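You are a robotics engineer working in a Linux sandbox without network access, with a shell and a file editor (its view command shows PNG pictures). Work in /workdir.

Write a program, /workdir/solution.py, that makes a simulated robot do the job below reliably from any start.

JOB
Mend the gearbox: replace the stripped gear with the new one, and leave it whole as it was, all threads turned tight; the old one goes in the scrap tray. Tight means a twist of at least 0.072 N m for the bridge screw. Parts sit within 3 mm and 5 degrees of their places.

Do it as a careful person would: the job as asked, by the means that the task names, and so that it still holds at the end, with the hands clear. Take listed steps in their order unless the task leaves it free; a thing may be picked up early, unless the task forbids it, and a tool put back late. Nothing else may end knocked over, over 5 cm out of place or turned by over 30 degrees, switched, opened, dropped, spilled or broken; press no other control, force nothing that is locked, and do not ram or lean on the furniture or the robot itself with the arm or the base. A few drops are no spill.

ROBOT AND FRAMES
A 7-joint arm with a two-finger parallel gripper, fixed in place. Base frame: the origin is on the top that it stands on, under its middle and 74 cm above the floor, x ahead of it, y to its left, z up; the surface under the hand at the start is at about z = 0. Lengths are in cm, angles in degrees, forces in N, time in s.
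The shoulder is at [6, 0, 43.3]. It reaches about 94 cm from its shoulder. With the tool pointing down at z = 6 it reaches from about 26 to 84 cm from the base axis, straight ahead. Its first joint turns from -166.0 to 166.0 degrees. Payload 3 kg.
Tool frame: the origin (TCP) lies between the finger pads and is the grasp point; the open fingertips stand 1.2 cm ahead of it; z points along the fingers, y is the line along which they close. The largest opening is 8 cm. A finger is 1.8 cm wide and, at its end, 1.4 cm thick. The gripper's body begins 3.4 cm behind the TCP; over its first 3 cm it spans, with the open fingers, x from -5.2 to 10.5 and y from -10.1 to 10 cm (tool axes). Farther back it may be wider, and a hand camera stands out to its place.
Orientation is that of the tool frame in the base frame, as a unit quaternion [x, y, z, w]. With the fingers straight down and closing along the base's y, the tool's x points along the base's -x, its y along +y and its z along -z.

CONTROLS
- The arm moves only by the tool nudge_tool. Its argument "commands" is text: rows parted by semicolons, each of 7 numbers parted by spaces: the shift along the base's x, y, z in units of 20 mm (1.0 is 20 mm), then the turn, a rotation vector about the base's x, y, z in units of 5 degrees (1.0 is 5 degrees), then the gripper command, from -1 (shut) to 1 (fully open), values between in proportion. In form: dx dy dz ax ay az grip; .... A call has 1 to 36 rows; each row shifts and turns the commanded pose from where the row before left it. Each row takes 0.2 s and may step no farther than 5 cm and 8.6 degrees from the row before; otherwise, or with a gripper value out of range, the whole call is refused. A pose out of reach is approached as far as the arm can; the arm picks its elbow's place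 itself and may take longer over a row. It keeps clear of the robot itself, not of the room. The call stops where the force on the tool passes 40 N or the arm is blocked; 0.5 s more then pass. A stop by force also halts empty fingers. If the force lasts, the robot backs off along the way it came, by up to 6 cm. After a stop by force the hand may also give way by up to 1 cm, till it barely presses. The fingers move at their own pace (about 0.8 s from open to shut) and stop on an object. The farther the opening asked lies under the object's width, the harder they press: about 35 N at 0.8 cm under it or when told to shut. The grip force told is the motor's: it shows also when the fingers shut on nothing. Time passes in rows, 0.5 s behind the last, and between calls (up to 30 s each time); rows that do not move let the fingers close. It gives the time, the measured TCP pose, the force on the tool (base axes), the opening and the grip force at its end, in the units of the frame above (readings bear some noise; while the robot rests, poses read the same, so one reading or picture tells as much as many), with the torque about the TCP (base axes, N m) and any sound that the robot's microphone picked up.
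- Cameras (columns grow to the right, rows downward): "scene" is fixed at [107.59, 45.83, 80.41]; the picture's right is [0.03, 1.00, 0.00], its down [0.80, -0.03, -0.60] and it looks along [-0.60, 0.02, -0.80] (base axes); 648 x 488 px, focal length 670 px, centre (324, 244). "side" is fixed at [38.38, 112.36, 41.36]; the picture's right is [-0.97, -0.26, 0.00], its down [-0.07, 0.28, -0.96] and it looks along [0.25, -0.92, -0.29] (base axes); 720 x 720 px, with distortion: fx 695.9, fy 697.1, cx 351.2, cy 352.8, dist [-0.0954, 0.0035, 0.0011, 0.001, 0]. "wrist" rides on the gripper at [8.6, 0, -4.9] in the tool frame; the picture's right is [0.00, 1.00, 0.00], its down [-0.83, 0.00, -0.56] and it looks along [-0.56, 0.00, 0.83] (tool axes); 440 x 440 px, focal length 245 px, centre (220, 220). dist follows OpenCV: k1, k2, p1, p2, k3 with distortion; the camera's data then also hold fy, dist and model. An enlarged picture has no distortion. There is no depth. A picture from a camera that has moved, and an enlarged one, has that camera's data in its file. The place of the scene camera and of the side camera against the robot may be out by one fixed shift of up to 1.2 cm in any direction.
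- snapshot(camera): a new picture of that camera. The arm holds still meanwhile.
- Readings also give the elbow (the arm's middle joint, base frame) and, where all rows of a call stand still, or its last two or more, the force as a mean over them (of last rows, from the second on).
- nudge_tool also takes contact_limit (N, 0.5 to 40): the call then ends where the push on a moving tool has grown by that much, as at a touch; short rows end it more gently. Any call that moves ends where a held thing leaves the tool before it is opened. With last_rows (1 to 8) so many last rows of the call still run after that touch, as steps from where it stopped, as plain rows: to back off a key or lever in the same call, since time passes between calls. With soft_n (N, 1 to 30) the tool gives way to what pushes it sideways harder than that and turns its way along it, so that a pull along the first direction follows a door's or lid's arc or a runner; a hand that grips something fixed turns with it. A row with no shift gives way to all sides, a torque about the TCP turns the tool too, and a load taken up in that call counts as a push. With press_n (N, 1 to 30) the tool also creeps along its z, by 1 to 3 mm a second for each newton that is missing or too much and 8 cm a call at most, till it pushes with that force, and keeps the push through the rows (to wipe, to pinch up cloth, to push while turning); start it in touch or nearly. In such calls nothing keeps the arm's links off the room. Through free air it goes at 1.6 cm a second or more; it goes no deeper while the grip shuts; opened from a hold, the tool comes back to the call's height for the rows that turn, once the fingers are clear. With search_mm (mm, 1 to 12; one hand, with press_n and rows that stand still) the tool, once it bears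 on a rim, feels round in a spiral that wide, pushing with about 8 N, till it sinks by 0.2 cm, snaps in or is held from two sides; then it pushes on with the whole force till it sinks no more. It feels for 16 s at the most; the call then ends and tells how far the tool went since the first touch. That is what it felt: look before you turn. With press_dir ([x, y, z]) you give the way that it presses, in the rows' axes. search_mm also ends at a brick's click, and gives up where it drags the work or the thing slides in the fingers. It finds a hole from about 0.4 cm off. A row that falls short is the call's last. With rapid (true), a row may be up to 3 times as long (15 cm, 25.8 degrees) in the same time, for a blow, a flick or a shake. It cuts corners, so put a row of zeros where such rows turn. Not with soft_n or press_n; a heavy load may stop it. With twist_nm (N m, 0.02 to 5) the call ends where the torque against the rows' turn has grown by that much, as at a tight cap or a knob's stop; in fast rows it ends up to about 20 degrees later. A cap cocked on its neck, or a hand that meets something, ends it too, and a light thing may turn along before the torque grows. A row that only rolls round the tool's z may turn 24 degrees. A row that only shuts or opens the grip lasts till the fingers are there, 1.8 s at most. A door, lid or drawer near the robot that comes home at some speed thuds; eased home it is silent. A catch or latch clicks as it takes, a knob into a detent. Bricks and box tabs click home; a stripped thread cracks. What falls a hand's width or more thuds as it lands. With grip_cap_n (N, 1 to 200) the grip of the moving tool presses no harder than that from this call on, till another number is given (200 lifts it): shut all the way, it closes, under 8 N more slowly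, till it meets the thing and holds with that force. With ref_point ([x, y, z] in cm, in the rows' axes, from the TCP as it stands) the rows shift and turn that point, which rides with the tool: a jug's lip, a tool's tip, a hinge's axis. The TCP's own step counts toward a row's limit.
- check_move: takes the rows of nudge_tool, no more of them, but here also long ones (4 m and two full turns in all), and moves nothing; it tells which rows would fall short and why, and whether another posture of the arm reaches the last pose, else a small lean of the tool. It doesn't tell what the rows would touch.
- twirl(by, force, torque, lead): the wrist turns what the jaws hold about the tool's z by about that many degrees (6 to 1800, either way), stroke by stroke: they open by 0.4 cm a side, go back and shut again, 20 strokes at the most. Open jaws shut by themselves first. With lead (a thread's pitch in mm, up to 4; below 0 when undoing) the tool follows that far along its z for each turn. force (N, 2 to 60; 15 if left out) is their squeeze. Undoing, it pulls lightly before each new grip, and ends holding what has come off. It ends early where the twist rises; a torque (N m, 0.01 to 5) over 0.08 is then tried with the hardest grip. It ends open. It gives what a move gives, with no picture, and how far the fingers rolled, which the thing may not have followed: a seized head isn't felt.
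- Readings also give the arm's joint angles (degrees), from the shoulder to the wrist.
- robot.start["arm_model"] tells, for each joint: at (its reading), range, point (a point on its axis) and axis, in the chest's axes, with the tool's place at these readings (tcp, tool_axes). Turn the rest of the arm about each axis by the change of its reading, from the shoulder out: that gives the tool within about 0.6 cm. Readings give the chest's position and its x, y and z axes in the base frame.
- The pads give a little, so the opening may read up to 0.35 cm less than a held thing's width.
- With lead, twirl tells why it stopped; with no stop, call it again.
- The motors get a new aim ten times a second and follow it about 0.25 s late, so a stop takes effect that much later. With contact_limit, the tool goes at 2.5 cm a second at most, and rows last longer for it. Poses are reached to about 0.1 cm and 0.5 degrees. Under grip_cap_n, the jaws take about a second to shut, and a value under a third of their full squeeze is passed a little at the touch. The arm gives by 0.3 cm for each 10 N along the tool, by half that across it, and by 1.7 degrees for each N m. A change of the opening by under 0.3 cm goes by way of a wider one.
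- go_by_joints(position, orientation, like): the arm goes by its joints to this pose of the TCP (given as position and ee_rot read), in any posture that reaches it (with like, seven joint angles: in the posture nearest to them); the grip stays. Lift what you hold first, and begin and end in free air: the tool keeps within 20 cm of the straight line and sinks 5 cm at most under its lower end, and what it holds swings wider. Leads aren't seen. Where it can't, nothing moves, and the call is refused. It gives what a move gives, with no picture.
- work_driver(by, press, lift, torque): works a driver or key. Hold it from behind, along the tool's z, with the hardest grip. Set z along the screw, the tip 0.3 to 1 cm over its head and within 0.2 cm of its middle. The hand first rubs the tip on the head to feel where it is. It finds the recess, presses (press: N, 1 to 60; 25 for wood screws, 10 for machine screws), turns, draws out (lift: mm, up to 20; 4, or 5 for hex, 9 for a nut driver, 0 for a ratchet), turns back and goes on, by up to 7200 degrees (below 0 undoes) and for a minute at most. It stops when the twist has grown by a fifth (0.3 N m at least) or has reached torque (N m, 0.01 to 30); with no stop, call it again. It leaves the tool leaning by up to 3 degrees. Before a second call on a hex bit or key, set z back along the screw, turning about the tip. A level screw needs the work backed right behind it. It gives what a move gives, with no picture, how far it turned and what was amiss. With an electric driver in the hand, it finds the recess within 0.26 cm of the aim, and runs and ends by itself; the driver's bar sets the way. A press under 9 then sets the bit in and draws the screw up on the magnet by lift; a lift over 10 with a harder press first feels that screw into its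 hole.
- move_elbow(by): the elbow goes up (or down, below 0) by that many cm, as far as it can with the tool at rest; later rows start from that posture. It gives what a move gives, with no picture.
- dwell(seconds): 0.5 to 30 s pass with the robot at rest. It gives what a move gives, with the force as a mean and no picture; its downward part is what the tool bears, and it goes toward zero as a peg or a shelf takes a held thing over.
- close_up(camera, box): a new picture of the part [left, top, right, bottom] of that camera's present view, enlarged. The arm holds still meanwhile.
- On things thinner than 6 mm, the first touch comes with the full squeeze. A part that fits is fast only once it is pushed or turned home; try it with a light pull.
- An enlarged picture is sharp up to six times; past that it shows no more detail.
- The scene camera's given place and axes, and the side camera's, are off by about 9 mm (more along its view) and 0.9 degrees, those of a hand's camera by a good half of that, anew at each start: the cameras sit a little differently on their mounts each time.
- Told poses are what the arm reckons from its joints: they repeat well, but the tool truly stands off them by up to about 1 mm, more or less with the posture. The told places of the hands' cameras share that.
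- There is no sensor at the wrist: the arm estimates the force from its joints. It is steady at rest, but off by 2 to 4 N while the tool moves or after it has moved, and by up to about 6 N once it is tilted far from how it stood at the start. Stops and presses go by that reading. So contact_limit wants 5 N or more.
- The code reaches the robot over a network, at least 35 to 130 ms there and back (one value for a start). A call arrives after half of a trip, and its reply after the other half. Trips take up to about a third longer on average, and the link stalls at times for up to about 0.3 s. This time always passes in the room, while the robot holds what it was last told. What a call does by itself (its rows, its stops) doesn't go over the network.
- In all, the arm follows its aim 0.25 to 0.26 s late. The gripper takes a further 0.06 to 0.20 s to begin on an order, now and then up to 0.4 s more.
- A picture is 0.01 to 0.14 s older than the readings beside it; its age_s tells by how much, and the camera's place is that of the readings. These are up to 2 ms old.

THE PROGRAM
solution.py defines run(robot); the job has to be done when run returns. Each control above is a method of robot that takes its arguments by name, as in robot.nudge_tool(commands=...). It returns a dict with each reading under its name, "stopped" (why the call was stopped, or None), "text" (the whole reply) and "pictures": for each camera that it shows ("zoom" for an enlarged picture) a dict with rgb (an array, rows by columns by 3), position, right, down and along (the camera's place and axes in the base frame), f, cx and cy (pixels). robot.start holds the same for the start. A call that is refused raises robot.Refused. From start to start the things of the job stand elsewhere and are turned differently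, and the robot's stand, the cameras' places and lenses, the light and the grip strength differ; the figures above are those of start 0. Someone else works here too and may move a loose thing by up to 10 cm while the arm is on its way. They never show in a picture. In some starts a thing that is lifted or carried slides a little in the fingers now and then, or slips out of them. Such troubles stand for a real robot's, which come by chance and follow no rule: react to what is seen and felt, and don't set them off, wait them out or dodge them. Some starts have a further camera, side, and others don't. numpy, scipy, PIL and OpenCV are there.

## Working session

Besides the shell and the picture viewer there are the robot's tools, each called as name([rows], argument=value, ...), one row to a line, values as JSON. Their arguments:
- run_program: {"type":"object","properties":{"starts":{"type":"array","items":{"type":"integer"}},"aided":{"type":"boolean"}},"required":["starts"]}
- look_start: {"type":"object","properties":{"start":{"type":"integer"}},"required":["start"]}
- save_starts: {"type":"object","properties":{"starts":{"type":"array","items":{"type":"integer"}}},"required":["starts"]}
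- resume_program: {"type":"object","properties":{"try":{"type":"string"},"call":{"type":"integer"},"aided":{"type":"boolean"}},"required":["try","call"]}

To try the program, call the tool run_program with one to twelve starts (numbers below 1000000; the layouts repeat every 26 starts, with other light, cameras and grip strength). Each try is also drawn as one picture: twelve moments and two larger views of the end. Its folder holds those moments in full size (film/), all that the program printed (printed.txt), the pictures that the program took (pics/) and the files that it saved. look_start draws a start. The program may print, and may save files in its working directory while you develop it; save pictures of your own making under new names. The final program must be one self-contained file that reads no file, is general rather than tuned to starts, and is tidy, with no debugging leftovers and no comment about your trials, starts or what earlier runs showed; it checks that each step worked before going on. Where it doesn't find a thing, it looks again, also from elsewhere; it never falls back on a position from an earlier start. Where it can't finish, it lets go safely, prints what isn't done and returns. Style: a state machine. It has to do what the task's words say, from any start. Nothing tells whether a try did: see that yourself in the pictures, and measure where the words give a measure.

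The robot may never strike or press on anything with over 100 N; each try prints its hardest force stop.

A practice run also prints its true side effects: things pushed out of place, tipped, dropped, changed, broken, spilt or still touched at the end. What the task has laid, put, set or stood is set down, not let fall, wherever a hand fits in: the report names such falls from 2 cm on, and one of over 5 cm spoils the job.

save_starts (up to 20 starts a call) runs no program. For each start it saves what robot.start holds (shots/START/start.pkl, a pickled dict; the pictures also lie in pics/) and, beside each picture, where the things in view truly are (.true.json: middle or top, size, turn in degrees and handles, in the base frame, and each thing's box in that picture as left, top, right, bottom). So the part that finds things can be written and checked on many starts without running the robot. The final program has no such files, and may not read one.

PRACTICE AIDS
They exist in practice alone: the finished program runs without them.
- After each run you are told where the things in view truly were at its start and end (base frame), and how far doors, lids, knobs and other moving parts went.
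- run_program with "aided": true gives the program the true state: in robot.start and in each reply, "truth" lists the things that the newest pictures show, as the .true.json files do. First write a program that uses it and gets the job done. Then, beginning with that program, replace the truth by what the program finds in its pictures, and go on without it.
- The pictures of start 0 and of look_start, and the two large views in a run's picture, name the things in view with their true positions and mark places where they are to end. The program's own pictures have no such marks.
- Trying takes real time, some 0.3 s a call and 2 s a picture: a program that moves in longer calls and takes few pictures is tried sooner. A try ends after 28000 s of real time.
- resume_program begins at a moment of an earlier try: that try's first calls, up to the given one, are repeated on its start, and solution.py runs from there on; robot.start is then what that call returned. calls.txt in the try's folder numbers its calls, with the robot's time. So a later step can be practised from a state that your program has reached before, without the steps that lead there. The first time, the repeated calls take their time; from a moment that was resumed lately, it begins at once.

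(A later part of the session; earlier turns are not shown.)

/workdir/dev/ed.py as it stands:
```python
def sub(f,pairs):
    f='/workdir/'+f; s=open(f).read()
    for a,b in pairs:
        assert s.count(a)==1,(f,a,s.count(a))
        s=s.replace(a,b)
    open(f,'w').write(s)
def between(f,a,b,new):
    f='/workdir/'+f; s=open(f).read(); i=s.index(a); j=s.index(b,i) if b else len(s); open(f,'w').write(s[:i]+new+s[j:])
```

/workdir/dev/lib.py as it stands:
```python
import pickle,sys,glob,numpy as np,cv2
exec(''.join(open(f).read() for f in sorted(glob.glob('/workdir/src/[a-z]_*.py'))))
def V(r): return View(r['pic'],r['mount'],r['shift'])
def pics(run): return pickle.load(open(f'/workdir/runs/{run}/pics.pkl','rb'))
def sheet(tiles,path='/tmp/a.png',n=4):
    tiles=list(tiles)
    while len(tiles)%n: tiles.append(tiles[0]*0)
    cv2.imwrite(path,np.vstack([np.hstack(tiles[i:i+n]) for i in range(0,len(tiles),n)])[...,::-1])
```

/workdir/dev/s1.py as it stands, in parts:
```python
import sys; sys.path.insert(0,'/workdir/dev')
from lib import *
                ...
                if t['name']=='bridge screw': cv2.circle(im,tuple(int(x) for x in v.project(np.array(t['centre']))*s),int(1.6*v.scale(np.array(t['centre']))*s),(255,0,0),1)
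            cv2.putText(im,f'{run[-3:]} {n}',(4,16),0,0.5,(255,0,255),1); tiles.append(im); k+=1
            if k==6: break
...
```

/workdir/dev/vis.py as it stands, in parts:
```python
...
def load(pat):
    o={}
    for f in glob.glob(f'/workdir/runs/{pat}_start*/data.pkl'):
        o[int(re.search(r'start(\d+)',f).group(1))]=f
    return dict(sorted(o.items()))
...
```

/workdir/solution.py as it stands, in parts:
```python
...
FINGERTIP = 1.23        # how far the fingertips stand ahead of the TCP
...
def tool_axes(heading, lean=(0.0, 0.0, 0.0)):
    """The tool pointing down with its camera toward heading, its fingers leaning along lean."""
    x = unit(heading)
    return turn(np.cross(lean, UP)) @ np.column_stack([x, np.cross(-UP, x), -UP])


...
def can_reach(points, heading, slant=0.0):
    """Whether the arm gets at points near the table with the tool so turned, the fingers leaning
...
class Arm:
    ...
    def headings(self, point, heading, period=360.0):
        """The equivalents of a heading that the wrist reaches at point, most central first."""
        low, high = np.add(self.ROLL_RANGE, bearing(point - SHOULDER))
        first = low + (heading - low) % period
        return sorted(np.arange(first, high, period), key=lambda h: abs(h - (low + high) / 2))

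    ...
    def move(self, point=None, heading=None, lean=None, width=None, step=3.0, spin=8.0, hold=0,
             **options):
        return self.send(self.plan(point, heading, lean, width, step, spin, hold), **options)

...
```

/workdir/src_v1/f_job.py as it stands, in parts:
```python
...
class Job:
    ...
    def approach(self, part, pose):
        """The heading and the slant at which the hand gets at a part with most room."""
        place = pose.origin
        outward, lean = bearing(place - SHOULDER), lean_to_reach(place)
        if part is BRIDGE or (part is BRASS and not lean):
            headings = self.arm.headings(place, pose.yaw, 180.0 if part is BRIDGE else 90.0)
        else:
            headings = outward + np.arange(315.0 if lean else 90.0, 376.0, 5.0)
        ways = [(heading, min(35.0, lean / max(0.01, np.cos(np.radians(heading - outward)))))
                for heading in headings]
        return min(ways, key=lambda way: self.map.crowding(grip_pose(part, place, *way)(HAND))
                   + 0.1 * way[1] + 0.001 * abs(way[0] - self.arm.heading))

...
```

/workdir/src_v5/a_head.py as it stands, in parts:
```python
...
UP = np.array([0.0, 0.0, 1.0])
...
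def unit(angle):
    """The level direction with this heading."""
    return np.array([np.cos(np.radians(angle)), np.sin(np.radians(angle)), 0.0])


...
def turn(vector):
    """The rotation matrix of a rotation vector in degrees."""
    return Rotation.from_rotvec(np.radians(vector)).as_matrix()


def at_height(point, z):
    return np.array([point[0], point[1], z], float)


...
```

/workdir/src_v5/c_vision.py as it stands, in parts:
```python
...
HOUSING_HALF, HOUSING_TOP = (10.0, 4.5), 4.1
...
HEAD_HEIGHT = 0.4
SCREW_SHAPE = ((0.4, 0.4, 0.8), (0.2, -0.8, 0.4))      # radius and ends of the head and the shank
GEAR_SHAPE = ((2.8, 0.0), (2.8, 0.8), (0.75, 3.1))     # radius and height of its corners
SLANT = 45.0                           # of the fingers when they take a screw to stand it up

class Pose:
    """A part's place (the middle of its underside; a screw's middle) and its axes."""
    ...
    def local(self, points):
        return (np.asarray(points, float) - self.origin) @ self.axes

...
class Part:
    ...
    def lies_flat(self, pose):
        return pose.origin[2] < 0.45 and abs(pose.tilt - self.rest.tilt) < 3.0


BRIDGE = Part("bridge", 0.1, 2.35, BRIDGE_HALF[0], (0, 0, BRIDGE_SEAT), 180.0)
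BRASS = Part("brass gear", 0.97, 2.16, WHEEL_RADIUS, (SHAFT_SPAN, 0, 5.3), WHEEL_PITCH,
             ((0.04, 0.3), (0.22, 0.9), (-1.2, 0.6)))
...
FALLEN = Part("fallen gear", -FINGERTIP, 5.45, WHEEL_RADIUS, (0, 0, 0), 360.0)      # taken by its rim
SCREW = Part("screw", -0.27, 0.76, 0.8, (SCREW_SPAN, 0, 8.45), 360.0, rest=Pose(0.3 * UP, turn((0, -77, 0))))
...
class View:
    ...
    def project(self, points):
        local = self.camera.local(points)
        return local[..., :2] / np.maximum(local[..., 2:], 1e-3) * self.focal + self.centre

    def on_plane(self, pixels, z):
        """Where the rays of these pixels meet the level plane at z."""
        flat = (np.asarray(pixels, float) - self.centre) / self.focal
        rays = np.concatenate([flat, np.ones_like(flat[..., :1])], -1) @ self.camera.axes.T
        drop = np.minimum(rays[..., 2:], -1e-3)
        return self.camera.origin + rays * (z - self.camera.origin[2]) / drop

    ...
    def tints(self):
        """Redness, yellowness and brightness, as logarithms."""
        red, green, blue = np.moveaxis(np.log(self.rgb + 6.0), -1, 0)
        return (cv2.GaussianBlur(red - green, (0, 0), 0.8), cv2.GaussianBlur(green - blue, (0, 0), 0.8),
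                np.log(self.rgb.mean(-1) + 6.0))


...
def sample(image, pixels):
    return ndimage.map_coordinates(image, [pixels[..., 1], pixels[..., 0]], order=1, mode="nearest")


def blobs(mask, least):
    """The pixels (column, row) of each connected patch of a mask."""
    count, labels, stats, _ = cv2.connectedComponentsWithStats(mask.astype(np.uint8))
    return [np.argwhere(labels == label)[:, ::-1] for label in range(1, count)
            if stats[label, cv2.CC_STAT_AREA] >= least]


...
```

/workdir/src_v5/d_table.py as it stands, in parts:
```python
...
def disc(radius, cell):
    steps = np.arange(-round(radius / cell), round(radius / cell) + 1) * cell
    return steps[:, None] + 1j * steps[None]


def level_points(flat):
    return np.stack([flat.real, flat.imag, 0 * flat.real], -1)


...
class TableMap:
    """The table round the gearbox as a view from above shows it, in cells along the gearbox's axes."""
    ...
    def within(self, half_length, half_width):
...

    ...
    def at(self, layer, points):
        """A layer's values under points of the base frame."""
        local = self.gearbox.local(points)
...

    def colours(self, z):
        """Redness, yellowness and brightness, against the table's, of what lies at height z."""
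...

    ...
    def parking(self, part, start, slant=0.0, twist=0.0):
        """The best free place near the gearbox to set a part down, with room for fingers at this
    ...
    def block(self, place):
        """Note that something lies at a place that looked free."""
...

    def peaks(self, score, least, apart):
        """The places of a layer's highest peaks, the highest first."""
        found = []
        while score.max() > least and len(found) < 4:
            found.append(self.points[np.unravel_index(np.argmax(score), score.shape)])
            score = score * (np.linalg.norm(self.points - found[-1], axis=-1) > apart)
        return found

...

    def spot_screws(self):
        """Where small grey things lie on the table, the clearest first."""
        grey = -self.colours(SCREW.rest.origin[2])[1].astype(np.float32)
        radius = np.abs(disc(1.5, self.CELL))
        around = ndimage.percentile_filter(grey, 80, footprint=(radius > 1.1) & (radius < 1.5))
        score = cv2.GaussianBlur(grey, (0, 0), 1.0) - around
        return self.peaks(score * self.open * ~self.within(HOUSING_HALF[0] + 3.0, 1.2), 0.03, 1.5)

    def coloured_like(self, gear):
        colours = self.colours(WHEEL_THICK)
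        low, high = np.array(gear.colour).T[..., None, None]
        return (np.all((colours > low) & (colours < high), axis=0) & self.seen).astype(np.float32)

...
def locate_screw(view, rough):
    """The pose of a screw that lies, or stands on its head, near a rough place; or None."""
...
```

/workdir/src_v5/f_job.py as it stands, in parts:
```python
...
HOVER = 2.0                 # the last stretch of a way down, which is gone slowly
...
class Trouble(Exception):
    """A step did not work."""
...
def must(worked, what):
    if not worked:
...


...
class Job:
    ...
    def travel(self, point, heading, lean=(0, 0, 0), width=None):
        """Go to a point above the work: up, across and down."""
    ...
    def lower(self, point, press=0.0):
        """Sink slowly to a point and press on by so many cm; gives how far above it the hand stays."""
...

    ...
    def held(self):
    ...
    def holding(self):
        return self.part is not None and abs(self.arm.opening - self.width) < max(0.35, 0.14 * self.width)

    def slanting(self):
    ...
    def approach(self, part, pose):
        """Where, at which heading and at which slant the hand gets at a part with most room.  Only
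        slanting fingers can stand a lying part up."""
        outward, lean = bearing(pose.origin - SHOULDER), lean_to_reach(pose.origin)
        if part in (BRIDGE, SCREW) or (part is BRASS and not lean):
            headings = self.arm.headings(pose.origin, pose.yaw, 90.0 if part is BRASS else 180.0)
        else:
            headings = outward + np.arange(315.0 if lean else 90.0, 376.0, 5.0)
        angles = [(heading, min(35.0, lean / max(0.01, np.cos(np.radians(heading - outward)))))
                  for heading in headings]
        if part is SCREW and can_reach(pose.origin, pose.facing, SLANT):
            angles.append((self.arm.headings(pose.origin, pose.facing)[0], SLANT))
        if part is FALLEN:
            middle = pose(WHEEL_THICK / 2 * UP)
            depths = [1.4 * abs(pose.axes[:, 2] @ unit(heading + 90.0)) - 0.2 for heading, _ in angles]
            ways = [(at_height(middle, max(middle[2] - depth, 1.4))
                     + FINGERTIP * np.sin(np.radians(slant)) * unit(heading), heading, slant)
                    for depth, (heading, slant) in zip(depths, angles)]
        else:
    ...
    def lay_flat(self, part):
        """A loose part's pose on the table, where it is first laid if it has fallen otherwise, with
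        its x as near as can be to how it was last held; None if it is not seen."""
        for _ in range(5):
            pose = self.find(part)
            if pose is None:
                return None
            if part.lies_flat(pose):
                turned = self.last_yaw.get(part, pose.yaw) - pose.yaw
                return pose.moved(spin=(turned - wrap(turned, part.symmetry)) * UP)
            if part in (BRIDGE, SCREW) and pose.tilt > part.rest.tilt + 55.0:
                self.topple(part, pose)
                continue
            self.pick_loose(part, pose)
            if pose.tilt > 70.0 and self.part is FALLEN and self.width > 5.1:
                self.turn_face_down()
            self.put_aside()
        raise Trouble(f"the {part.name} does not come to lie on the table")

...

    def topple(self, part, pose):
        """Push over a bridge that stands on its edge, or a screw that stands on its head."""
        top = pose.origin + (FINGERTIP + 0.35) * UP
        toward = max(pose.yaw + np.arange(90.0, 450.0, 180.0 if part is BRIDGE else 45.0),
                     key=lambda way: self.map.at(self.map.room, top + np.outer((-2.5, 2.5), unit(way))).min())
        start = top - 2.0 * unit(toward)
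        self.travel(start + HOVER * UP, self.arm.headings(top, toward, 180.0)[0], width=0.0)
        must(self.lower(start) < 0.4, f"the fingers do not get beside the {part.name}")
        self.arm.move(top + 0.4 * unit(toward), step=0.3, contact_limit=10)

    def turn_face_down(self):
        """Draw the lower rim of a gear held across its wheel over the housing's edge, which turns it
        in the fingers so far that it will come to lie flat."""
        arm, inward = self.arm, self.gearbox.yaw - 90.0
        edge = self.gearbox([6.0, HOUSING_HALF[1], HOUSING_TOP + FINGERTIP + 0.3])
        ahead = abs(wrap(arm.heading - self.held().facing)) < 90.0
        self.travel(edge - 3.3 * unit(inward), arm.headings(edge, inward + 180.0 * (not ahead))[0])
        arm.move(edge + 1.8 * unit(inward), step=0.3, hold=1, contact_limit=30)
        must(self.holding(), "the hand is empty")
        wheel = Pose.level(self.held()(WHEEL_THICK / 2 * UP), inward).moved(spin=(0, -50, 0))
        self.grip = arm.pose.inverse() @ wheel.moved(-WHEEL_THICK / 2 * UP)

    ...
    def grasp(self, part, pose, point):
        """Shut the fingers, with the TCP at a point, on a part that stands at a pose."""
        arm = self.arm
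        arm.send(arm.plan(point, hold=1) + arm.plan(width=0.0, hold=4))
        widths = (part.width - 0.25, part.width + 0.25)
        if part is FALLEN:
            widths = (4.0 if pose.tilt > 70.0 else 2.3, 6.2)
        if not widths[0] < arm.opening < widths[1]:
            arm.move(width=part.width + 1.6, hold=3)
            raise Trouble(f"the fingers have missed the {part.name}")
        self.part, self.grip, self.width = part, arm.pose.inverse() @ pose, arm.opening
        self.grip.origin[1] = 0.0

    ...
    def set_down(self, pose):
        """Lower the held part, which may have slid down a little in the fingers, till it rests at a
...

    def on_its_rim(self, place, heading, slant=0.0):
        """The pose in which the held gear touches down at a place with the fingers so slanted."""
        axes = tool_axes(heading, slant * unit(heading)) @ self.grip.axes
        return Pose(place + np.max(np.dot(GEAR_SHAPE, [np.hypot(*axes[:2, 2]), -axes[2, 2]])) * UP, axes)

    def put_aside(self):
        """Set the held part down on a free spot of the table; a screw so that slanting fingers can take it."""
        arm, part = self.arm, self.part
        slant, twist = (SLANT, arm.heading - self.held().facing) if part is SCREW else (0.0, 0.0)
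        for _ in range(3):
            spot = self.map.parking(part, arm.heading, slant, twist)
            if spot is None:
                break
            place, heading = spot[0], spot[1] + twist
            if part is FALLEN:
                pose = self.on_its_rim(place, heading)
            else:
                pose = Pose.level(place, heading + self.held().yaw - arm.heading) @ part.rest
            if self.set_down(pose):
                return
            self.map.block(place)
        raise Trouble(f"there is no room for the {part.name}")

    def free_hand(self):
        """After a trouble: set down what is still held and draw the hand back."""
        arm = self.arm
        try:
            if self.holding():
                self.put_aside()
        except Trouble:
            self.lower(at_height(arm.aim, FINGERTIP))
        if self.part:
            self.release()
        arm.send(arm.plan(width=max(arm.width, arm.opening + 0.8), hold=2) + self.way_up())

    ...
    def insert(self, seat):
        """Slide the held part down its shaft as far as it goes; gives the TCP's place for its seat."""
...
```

View /tmp/a.png

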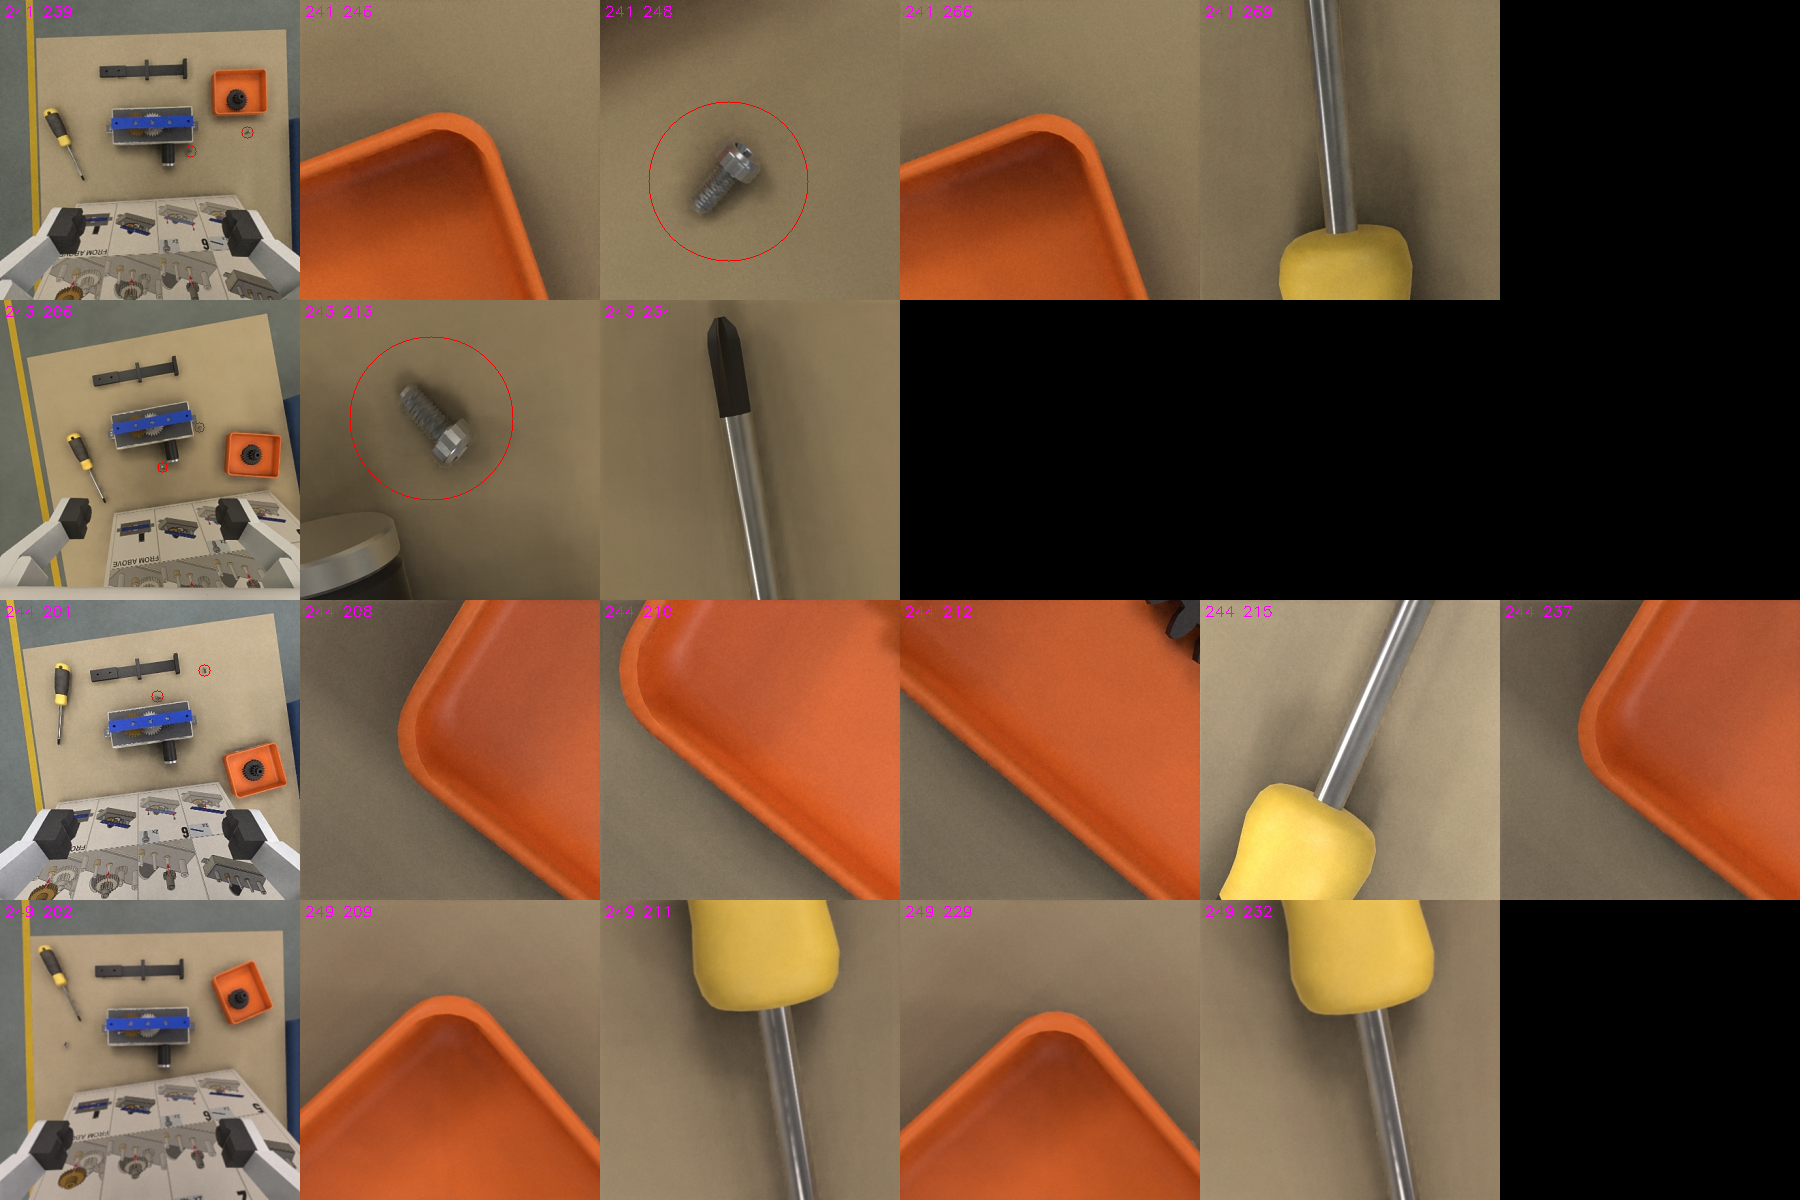

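```bash
cd /workdir; cat > dev/s2.py <<'E'
import sys; sys.path.insert(0,'/workdir/dev')
from lib import *
D=[];Z=[]
for run in ['045_start%d'%s for s in (130,131,135,138,141)]+['069_start%d'%s for s in (241,243,244,249)]:
    P=pics(run); last=None
    for n,r in P.items():
        S=[t for t in r['truth'] or [] if t['name']=='bridge screw' and t['centre'][2]<1 and t['tilt']>60 and (abs(t['tilt']-77)<4 or t['tilt']>170)]
        if r['who'].endswith('overlook/look') and S:
            key=(tuple(np.round(r['tool'][0]/3)),str([t['centre'] for t in S]))
            if key!=last and sum(d[0]==run for d in D)<4: D.append((run,n,r,S))
            last=key
        elif r['pic']['f']>800 and n>80 and ('sightings' in r['who'] or 'put_back' in r['who']) and ('put_back' in r['who'] or 'tighten' in r['who'] or 'lay_flat' in r['who'] and n>195) or (run[:3]=='045' and n>88 and r['pic']['f']>800): Z.append((run,n,r,S))
pickle.dump((D,Z),open('/tmp/screws.pkl','wb')); print(len(D),len(Z))
E
python3 dev/s2.py; cat > dev/s3.py <<'E'
import sys; sys.path.insert(0,'/workdir/dev')
from lib import *
D,Z=pickle.load(open('/tmp/screws.pkl','rb')); tiles=[]
for run,n,r,S in D:
    G=Pose(*r['gearbox']); m=TableMap(V(r),G); c=m.spot_screws()
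    print(run,n,len(c),[(np.round(G.local(t['centre'])[:2]).tolist(),t['tilt'],([i for i,p in enumerate(c) if np.linalg.norm((p-t['centre'])[:2])<1.2]+[None])[0]) for t in S])
E
python3 - <<'E'
import sys; sys.path.insert(0,'/workdir/dev')
from ed import *
between('src/d_table.py','    def spot_screws','    def coloured_like','''    def spot_screws(self):
        """Where small grey things lie by themselves on the table, the clearest first."""
        grey = -self.colours(SCREW.rest.origin[2])[1].astype(np.float32)
        radius = np.abs(disc(1.5, self.CELL))
        around = ndimage.percentile_filter(np.abs(grey), 90, footprint=(radius > 1.1) & (radius < 1.5))
        score = cv2.GaussianBlur(grey, (0, 0), 1.0) - around
        return self.peaks(score * self.open * ~self.within(HOUSING_HALF[0] + 2.0, 1.2), 0.015, 1.5)

''')
sub('src/d_table.py',[("len(found) < 4","len(found) < 6")])
E
python3 dev/s3.py
```

```text
25 182
045_start130 90 3 [([16.0, -1.0], 180, 0)]
045_start130 99 6 [([16.0, -1.0], 180, 0)]
045_start130 102 6 [([16.0, -1.0], 180, 3)]
045_start131 87 6 [([2.0, 9.0], 77, 0), ([16.0, 14.0], 180, None)]
045_start131 96 6 [([2.0, 9.0], 77, 0), ([16.0, 14.0], 180, None)]
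045_start131 99 6 [([2.0, 9.0], 77, 0), ([16.0, 14.0], 180, None)]
045_start135 111 6 [([1.0, 6.0], 77, None), ([11.0, 12.0], 180, 0)]
045_start135 121 6 [([1.0, 6.0], 77, None), ([11.0, 12.0], 180, 0)]
045_start135 124 6 [([1.0, 6.0], 77, None), ([11.0, 12.0], 180, 0)]
045_start138 86 6 [([-2.0, 10.0], 176, 0), ([15.0, 16.0], 180, None)]
045_start138 95 6 [([-2.0, 10.0], 176, None), ([15.0, 16.0], 180, None)]
045_start138 98 5 [([-2.0, 10.0], 176, 0), ([15.0, 16.0], 180, None)]
045_start141 88 5 [([-0.0, 5.0], 180, None)]
045_start141 97 5 [([-0.0, 5.0], 180, None)]
045_start141 100 5 [([-0.0, 5.0], 180, None)]
069_start241 214 6 [([-10.0, 7.0], 180, None)]
069_start241 239 4 [([-25.0, 2.0], 77, 0), ([-10.0, 7.0], 180, 1)]
069_start241 259 4 [([-26.0, 10.0], 77, 0), ([-10.0, 7.0], 180, 1)]
069_start241 334 3 [([-10.0, 7.0], 180, 0)]
069_start243 180 6 [([-13.0, 3.0], 180, 2), ([-1.0, 11.0], 77, 1)]
069_start244 90 4 [([-16.0, -12.0], 77, None)]
069_start244 104 6 [([-16.0, -12.0], 77, 1), ([-3.0, -7.0], 77, 0)]
069_start244 307 6 [([-16.0, -12.0], 77, 2), ([-3.0, -7.0], 77, 1)]
069_start244 330 4 [([-16.0, -12.0], 77, 0), ([-3.0, -7.0], 77, 1)]
069_start249 178 5 [([22.0, 4.0], 77, None)]
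```

```bash
cd /workdir; cat > dev/s4.py <<'E'
import sys; sys.path.insert(0,'/workdir/dev')
from lib import *
D,Z=pickle.load(open('/tmp/screws.pkl','rb')); tiles=[]
for run,n,r,S in D:
    if (run[-3:],n) not in [('131',87),('131',99),('138',86),('138',95),('241',214),('244',90),('249',178),('130',102)]: continue
    G=Pose(*r['gearbox']); v=V(r); m=TableMap(v,G); c=m.spot_screws(); im=np.asarray(r['pic']['rgb']).copy()
    for t in S: cv2.circle(im,tuple(int(x) for x in v.project(np.array(t['centre']))),12,(255,0,0),1)
    for i,p in enumerate(c): cv2.putText(im,str(i),tuple(int(x) for x in v.project(p)),0,0.4,(0,255,0),1)
    print(run,n,[(m.at(m.open,np.array([t['centre']])),m.at(m.inland,np.array([t['centre']]))) for t in S])
    cv2.putText(im,f'{run[-3:]} {n}',(4,16),0,0.5,(255,0,255),1); tiles.append(im)
sheet(tiles)
E
python3 dev/s4.py
```

```text
045_start130 102 [(array([1.]), array([14.94424935]))]
045_start131 87 [(array([1.]), array([13.79046522])), (array([1.]), array([9.19484291]))]
045_start131 99 [(array([1.]), array([13.04399275])), (array([1.]), array([9.98026882]))]
045_start138 86 [(array([1.]), array([10.70334817])), (array([1.]), array([2.6119958]))]
045_start138 95 [(array([1.]), array([10.82053921])), (array([0.]), array([-2.16546055]))]
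069_start241 214 [(array([1.]), array([12.2352524]))]
069_start244 90 [(array([1.]), array([12.45032267]))]
069_start249 178 [(array([1.]), array([8.71418587]))]
```

View /tmp/a.png

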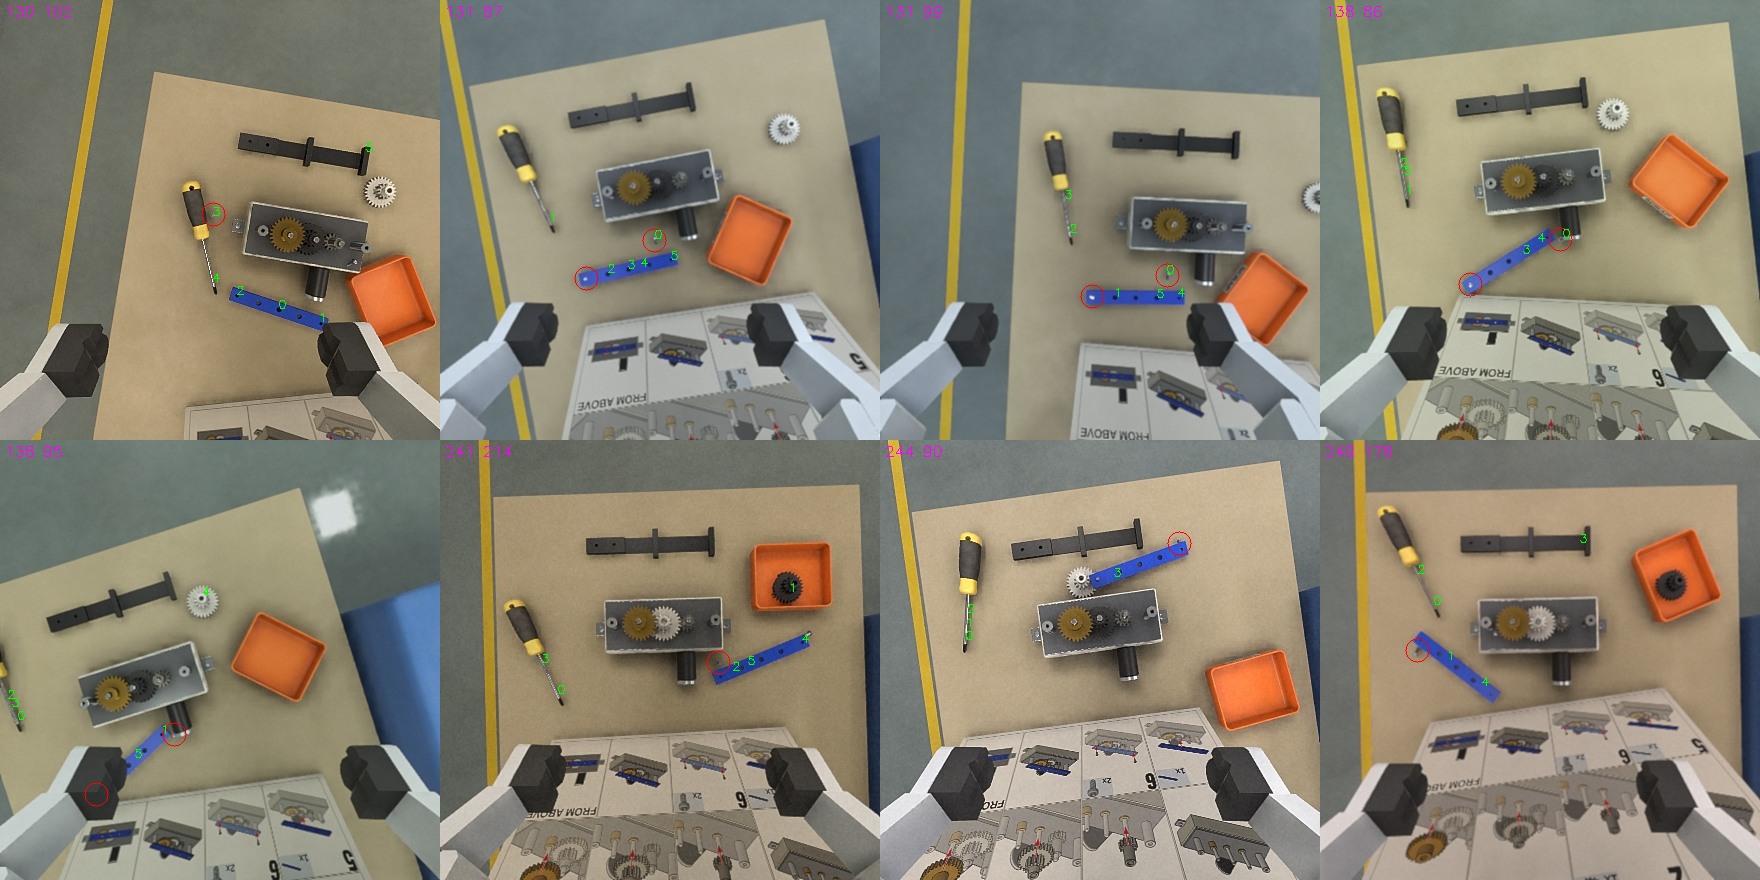

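```bash
cd /workdir; python3 - <<'E'
import sys; sys.path.insert(0,'/workdir/dev')
from ed import *
between('src/d_table.py','def locate_screw',None,'''def locate_screw(view, rough):
    """The pose of a screw that lies, or stands on its head, near a rough place; or None."""
    cell, level = 0.04, SCREW.rest.origin[2]
    flat = disc(2.8, cell)
    yellow = sample(view.tints()[1], view.project(at_height(rough, level) + level_points(flat)))
    grey = np.clip((np.median(yellow) - yellow) / 0.15, 0.0, 1.0).astype(np.float32)
    patches = blobs(ndimage.binary_opening(cv2.GaussianBlur(grey, (0, 0), 2.0) > 0.5, iterations=3), 1)
    for cells in patches:
        if cv2.minEnclosingCircle(cells)[1] * cell > 1.5 * SCREW.radius:
            grey[cells[:, 1], cells[:, 0]] = 0.0
    circle = np.array([unit(angle) for angle in range(0, 360, 15)])
    poses = [Pose.level(at_height(rough, 0.0), yaw) @ SCREW.rest for yaw in range(0, 360, 4)]
    best, least = None, 0.4
    for pose in poses + [Pose(at_height(rough, SCREW.radius), turn((180, 0, 0)))]:
        shape = np.zeros((81, 81), np.uint8)
        for radius, *ends in SCREW_SHAPE:
            rims = view.project(pose(np.concatenate([radius * circle + z * UP for z in ends])))
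            cells = (view.on_plane(rims, level) - rough)[:, 1::-1] / cell + len(shape) // 2
            cv2.fillConvexPoly(shape, cv2.convexHull(np.round(cells).astype(np.int32)), 1)
        border = cv2.dilate(shape, np.ones((11, 11), np.uint8)) - shape
        score = cv2.filter2D(grey, -1, shape / shape.sum() - border / border.sum()) * (np.abs(flat) < 1.5)
        if score.max() > least:
            offset = flat.flat[np.argmax(score)]
            best, least = Pose(pose.origin + [offset.real, offset.imag, 0.0], pose.axes), score.max()
    locate_screw.score = least
    return best


''')
E
cat > dev/s5.py <<'E'
import sys; sys.path.insert(0,'/workdir/dev')
from lib import *
D,Z=pickle.load(open('/tmp/screws.pkl','rb')); tiles=[]; seen=set(); none=0
for run,n,r,S in Z:
    v=V(r); c=v.on_plane(np.array([219.5,219.5]),0.0); G=Pose(*r['gearbox'])
    key=(run,tuple(np.round(c[:2]/1.5)),round(r['tool'][0][2]/5))
    if key in seen: continue
    seen.add(key)
    p=locate_screw(v,c); T=[t for t in S if np.linalg.norm((c-t['centre'])[:2])<1.5]
    if p is None and not T: none+=1; continue
    print(run,n,'far' if r['tool'][0][2]>25 else 'near',np.round(G.local(c)[:2]),'found',p and (round(p.tilt),round(p.facing),round(locate_screw.score,2)),'true',[(t['tilt'],p and np.round((p.origin-t['centre'])[:2],2).tolist()) for t in T])
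    im=cv2.resize(np.asarray(r['pic']['rgb']),(220,220)); cv2.putText(im,f'{run[-3:]} {n}',(4,16),0,0.5,(255,0,255),1)
    if p: cv2.line(im,*[tuple(int(x/2) for x in v.project(p([0,0,z]))) for z in (-.8,.8)],(0,255,0)); cv2.circle(im,tuple(int(x/2) for x in v.project(p([0,0,.8]))),3,(0,255,0))
    tiles.append(im)
print('rejected',none); sheet(tiles,n=8)
E
python3 dev/s5.py
```

```text
045_start130 108 near [16. -1.] found (180, 90, np.float32(0.79)) true [(180, [-0.07, 0.01])]
045_start131 103 near [2. 9.] found (77, -136, np.float32(0.79)) true [(77, [0.06, -0.05])]
045_start131 105 near [16. 14.] found None true [(180, None)]
045_start135 129 near [1. 5.] found (77, 128, np.float32(0.72)) true [(77, [0.05, 0.15])]
045_start135 131 near [11. 12.] found (180, 90, np.float32(0.85)) true [(180, [0.02, 0.09])]
045_start138 101 near [-2. 10.] found None true [(176, None)]
045_start138 103 near [14. 16.] found None true [(180, None)]
045_start141 103 near [-0.  6.] found (180, 90, np.float32(0.86)) true [(180, [0.04, -0.01])]
069_start241 240 far [-28. -13.] found (77, 120, np.float32(0.47)) true []
069_start241 241 far [-26.   2.] found (77, 160, np.float32(0.67)) true [(77, [0.08, 0.02])]
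069_start241 248 near [-26.   2.] found (77, 160, np.float32(0.77)) true [(77, [-0.08, 0.16])]
069_start241 262 far [-26.  10.] found (77, -92, np.float32(0.75)) true [(77, [0.11, -0.05])]
069_start241 263 far [-10.   7.] found (180, 90, np.float32(0.86)) true [(180, [0.0, 0.03])]
069_start241 290 near [-26.  10.] found (77, -96, np.float32(0.76)) true [(77, [-0.04, 0.06])]
069_start243 207 far [-0. 11.] found (77, -104, np.float32(0.74)) true [(77, [0.08, 0.03])]
069_start243 213 near [-1. 11.] found (77, -104, np.float32(0.73)) true [(77, [0.06, 0.03])]
069_start243 230 far [-0. 11.] found (77, -104, np.float32(0.75)) true [(77, [0.06, -0.01])]
069_start244 240 near [-30.  11.] found (180, 90, np.float32(0.4)) true []
069_start244 309 far [-3. -8.] found (77, -60, np.float32(0.75)) true [(77, [0.03, -0.09])]
069_start244 311 far [-16. -13.] found (77, -128, np.float32(0.76)) true [(77, [0.06, -0.08])]
069_start244 318 near [-3. -7.] found (77, -56, np.float32(0.76)) true [(77, [0.1, -0.08])]
069_start244 356 near [-16. -13.] found (77, -128, np.float32(0.77)) true [(77, [0.06, -0.06])]
069_start244 384 far [-21.   2.] found (77, -92, np.float32(0.76)) true [(77, [0.08, -0.14])]
069_start244 391 near [-21.   2.] found (77, -92, np.float32(0.73)) true [(77, [0.13, -0.07])]
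069_start249 206 far [23.  4.] found (77, 72, np.float32(0.77)) true []
069_start249 226 far [23.  4.] found (77, 72, np.float32(0.78)) true []
rejected 42
```

View /tmp/a.png

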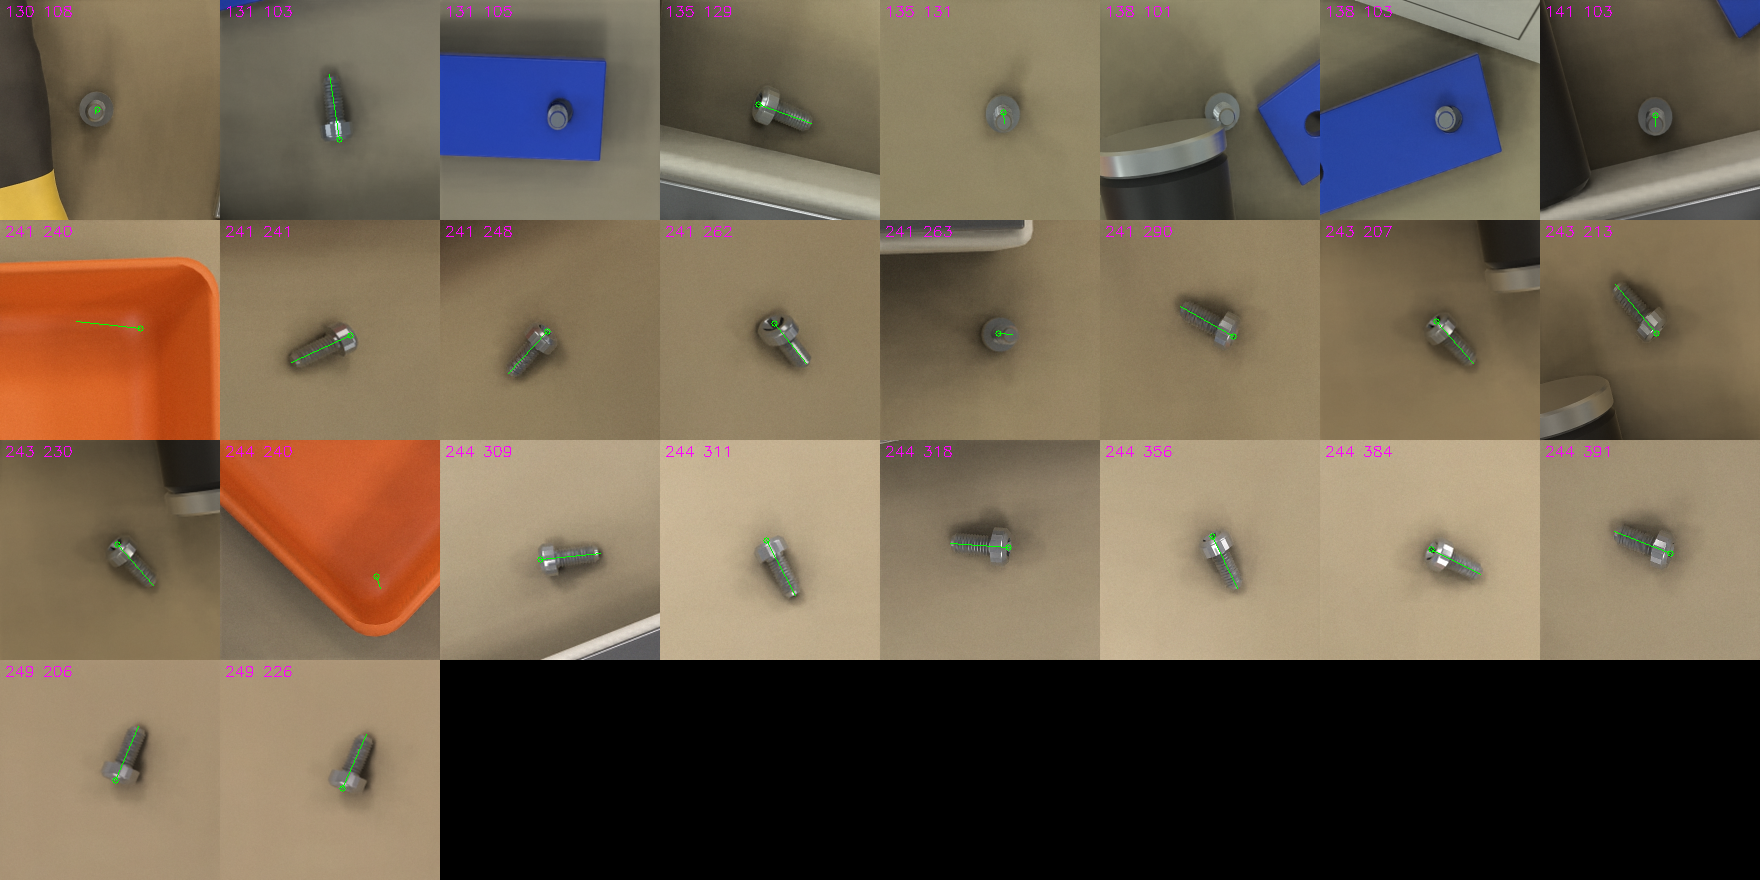

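```bash
cd /workdir; python3 - <<'E'
import sys; sys.path.insert(0,'/workdir/dev')
from ed import *
sub('src/d_table.py',[("    locate_screw.score = least\n",""),("best, least = None, 0.4\n","best, least = None, 0.58\n"),
("""    patches = blobs(ndimage.binary_opening(cv2.GaussianBlur(grey, (0, 0), 2.0) > 0.5, iterations=3), 1)
    for cells in patches:
""","""    for cells in blobs(ndimage.binary_opening(cv2.GaussianBlur(grey, (0, 0), 2.0) > 0.5, iterations=3), 1):
""")])
sub('src/c_vision.py',[("""SCREW_SHAPE = ((0.4, 0.4, 0.8), (0.2, -0.8, 0.4))      # radius and ends of the head and the shank
GEAR_SHAPE = ((2.8, 0.0), (2.8, 0.8), (0.75, 3.1))     # radius and height of its corners
""","""GEAR_SHAPE = ((2.8, 0.0), (2.8, 0.8), (0.75, 3.1))     # radius and height of its rims
SCREW_SHAPE = ((0.4, 0.8), (0.4, 0.4), (0.2, 0.4), (0.2, -0.8))
""")])
sub('src/d_table.py',[("""        for radius, *ends in SCREW_SHAPE:
            rims = view.project(pose(np.concatenate([radius * circle + z * UP for z in ends])))
""","""        for piece in (SCREW_SHAPE[:2], SCREW_SHAPE[2:]):
            rims = view.project(pose(np.concatenate([radius * circle + z * UP for radius, z in piece])))
""")])
sub('src/f_job.py',[
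("""        return self.part is not None and abs(self.arm.opening - self.width) < max(0.35, 0.14 * self.width)
""","""        return self.part is not None and abs(self.arm.opening - self.width) < 0.2 + 0.11 * self.width
"""),
("if part in (BRIDGE, SCREW) or (part is BRASS and not lean):","if part is BRIDGE or (part is BRASS and not lean):"),
("if part is SCREW and can_reach(pose.origin, pose.facing, SLANT):","if part is SCREW and part.lies_flat(pose) and can_reach(pose.origin, pose.facing, SLANT):"),
("""        slanting fingers can stand a lying part up.""","""        slanting fingers can stand a lying screw up."""),
("""            if part in (BRIDGE, SCREW) and pose.tilt > part.rest.tilt + 55.0:
                self.topple(part, pose)
""","""            if part is BRIDGE and pose.tilt > 55.0:
                self.topple_bridge(pose)
"""),
("""            widths = (4.0 if pose.tilt > 70.0 else 2.3, 6.2)
""","""            widths = (4.0 if pose.tilt > 70.0 else 2.3, 6.2)
        elif part is SCREW and not self.slanting():
            widths = (0.25, 1.9)
"""),
])
between('src/f_job.py','    def topple(','    def turn_face_down','''    def topple_bridge(self, pose):
        """Push over the bridge, which stands on its edge."""
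        top = pose.origin + (FINGERTIP + 0.35) * UP
        toward = max(pose.yaw + 90.0, pose.yaw - 90.0,
                     key=lambda way: self.map.at(self.map.room, top + np.outer((-2.5, 2.5), unit(way))).min())
        start = top - 2.0 * unit(toward)
        self.travel(start + HOVER * UP, self.arm.headings(top, toward, 180.0)[0], width=0.0)
        must(self.lower(start) < 0.4, "the fingers do not get beside the bridge")
        self.arm.move(top + 0.4 * unit(toward), step=0.3, contact_limit=10)

''')
between('src/f_job.py','    def on_its_rim','    def free_hand','''    def on_its_rim(self, place, heading, slant=0.0):
        """The pose in which the held gear or screw touches down at a place with the fingers so slanted."""
        axes = tool_axes(heading, slant * unit(heading)) @ self.grip.axes
        rims = SCREW_SHAPE if self.part is SCREW else GEAR_SHAPE
        return Pose(place + np.max(np.dot(rims, [np.hypot(*axes[:2, 2]), -axes[2, 2]])) * UP, axes)

    def put_aside(self):
        """Set the held part down on a free spot of the table.  A screw is laid so that slanting fingers
        can take it, and one that is upside down is tipped over."""
        arm, part = self.arm, self.part
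        upended = part is SCREW and self.held().tilt > 135.0
        twist = arm.heading - self.held().facing if part is SCREW and not upended else 0.0
        for _ in range(3):
            spot = self.map.parking(part, arm.heading, SLANT * (part is SCREW), twist)
            if spot is None:
                break
            place, heading = spot[0], spot[1] + twist
            if part in (FALLEN, SCREW):
                pose = self.on_its_rim(place, heading, SLANT * upended)
            else:
                pose = Pose.level(place, heading + self.held().yaw - arm.heading)
            if self.set_down(pose):
                return
            self.map.block(place)
        raise Trouble(f"there is no room for the {part.name}")

''')
E
python3 dev/multi.py 1 069_start241:tighten_screws:0 069_start243:tighten_screws:0 069_start244:tighten_screws:0 069_start245:fit_bridge:1 045_start132:remove_bridge:1 045_start133:remove_bridge:1 045_start136:remove_bridge:1 045_start139:remove_bridge:1; echo "ATTEMPTS=3" >> solution.py
```

```text
1507 solution.py
069_start241 call 232
069_start243 call 200
069_start244 call 195
069_start245 call 182
045_start132 call 87
045_start133 call 88
045_start136 call 88
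045_start139 call 87
```

resume_program(try="069_start241", call=232, aided=true)

```text
start 241: the program ran to its end; ended at 1266 s after 321 calls; force stops 0; side effects: none; picture: runs/070_start241/film.png
truly, at the start (base frame, cm): steel pinion middle [60.0, 44.7, 5.8], turned 135.0 degrees; new gear middle [67.2, 49.1, 1.6], turned -72.0 degrees; brass gear middle [54.6, 50.1, 6.3], turned 135.0 degrees; bridge plate middle [57.3, 47.4, 7.7], turned 135.0 degrees; bridge screw middle [62.9, 41.8, 7.6], turned 135.0 degrees; bridge screw middle [51.7, 53.0, 7.6], turned 135.0 degrees; stripped gear middle [57.1, 47.2, 5.8], turned 135.0 degrees; scrap top [78.6, 37.2, 0.4], turned 135.0 degrees; leaflet middle [37.4, 26.6, 13.3], turned 137.0 degrees; cross screwdriver middle [38.4, 60.2, 1.5], turned -112.0 degrees
truly, at the end (base frame, cm): steel pinion middle [60.0, 44.7, 5.8], turned 135.0 degrees; new gear middle [57.3, 47.4, 5.8], turned -171.0 degrees; brass gear middle [54.6, 50.1, 6.3], turned -167.0 degrees; bridge plate middle [54.3, 45.1, 5.2], turned 134.0 degrees; bridge screw middle [62.9, 41.8, 7.6], turned 146.0 degrees; bridge screw middle [51.7, 53.0, 7.6], turned 28.0 degrees; stripped gear middle [77.5, 36.1, 2.0], turned -153.0 degrees; scrap top [78.6, 37.2, 0.4], turned 135.0 degrees; cross screwdriver middle [38.4, 60.2, 1.5], turned -112.0 degrees; leaflet middle [36.4, 25.3, 13.3], turned 133.0 degrees; scrap tray middle [78.6, 37.2, 1.4], turned 135.0 degrees
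tighten_screws: the fingers have missed the screw
tighten_screws: the fingers have missed the screw
t 1265.7 calls 319
```

resume_program(try="069_start243", call=200, aided=true)

```text
start 243: the program ran to its end; ended at 789 s after 124 calls; force stops 1, the hardest at 40 N; side effects: none; picture: runs/071_start243/film.png
truly, at the start (base frame, cm): steel pinion middle [67.0, 37.6, 5.8], turned 135.0 degrees; new gear middle [69.7, 45.6, 1.6], turned -125.0 degrees; brass gear middle [61.7, 43.0, 6.3], turned 135.0 degrees; bridge plate middle [64.3, 40.3, 7.7], turned 135.0 degrees; bridge screw middle [69.9, 34.7, 7.6], turned 135.0 degrees; bridge screw middle [58.8, 45.9, 7.6], turned 135.0 degrees; stripped gear middle [64.2, 40.1, 5.8], turned 135.0 degrees; scrap top [73.1, 14.6, 0.4], turned 121.0 degrees; cross screwdriver middle [45.4, 47.6, 1.5], turned -120.0 degrees; leaflet middle [46.9, 13.5, 13.3], turned 134.0 degrees
truly, at the end (base frame, cm): steel pinion middle [67.0, 37.6, 5.8], turned 134.0 degrees; new gear middle [64.4, 40.3, 5.8], turned 136.0 degrees; brass gear middle [61.7, 43.0, 6.3], turned -45.0 degrees; bridge plate middle [64.3, 40.3, 7.7], turned 135.0 degrees; bridge screw middle [71.5, 29.6, 0.8], turned 29.0 degrees; bridge screw middle [69.9, 34.7, 7.6], turned -15.0 degrees; stripped gear middle [73.3, 14.1, 2.0], turned 177.0 degrees; scrap top [73.1, 14.5, 0.4], turned 121.0 degrees; scrap tray middle [73.1, 14.5, 1.4], turned 121.0 degrees; leaflet middle [46.9, 13.5, 13.3], turned 134.0 degrees; cross screwdriver middle [45.4, 47.6, 1.5], turned -120.0 degrees
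tighten_screws: the hand does not get where it should
tighten_screws: the fingers have missed the screw
tighten_screws: the fingers do not get round the screw
Not done: scrapping the stripped gear, tightening the screws
t 789.1 calls 122
```

resume_program(try="069_start244", call=195, aided=true)

```text
start 244: the program ran to its end; ended at 1006 s after 211 calls; force stops 0; side effects: none; picture: runs/072_start244/film.png
truly, at the start (base frame, cm): steel pinion middle [52.9, 30.5, 5.8], turned 135.0 degrees; new gear middle [54.4, 40.2, 1.6], turned 173.0 degrees; brass gear middle [47.5, 35.9, 6.3], turned 135.0 degrees; bridge plate middle [50.2, 33.2, 7.7], turned 135.0 degrees; bridge screw middle [55.8, 27.6, 7.6], turned 135.0 degrees; bridge screw middle [44.6, 38.8, 7.6], turned 135.0 degrees; stripped gear middle [50.0, 33.1, 5.8], turned 135.0 degrees; scrap top [56.9, 5.6, 0.4], turned 143.0 degrees; leaflet middle [27.7, 18.7, 13.3], turned 134.0 degrees; scrap tray middle [56.9, 5.6, 1.4], turned 143.0 degrees; cross screwdriver middle [40.6, 54.7, 1.5], turned -148.0 degrees
truly, at the end (base frame, cm): steel pinion middle [52.9, 30.5, 5.8], turned 135.0 degrees; new gear middle [50.2, 33.2, 5.8], turned 107.0 degrees; brass gear middle [47.5, 35.9, 6.3], turned 135.0 degrees; bridge plate middle [50.3, 33.2, 7.7], turned 135.0 degrees; bridge screw middle [44.6, 38.8, 7.6], turned -76.0 degrees; bridge screw middle [55.8, 27.6, 7.6], turned -55.0 degrees; stripped gear middle [57.0, 4.9, 2.0], turned 172.0 degrees; scrap top [56.9, 5.6, 0.4], turned 143.0 degrees; cross screwdriver middle [40.6, 54.7, 1.5], turned -148.0 degrees; leaflet middle [27.7, 18.7, 13.3], turned 134.0 degrees; scrap tray middle [56.9, 5.6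, 1.4], turned 143.0 degrees
t 1005.8 calls 209
```

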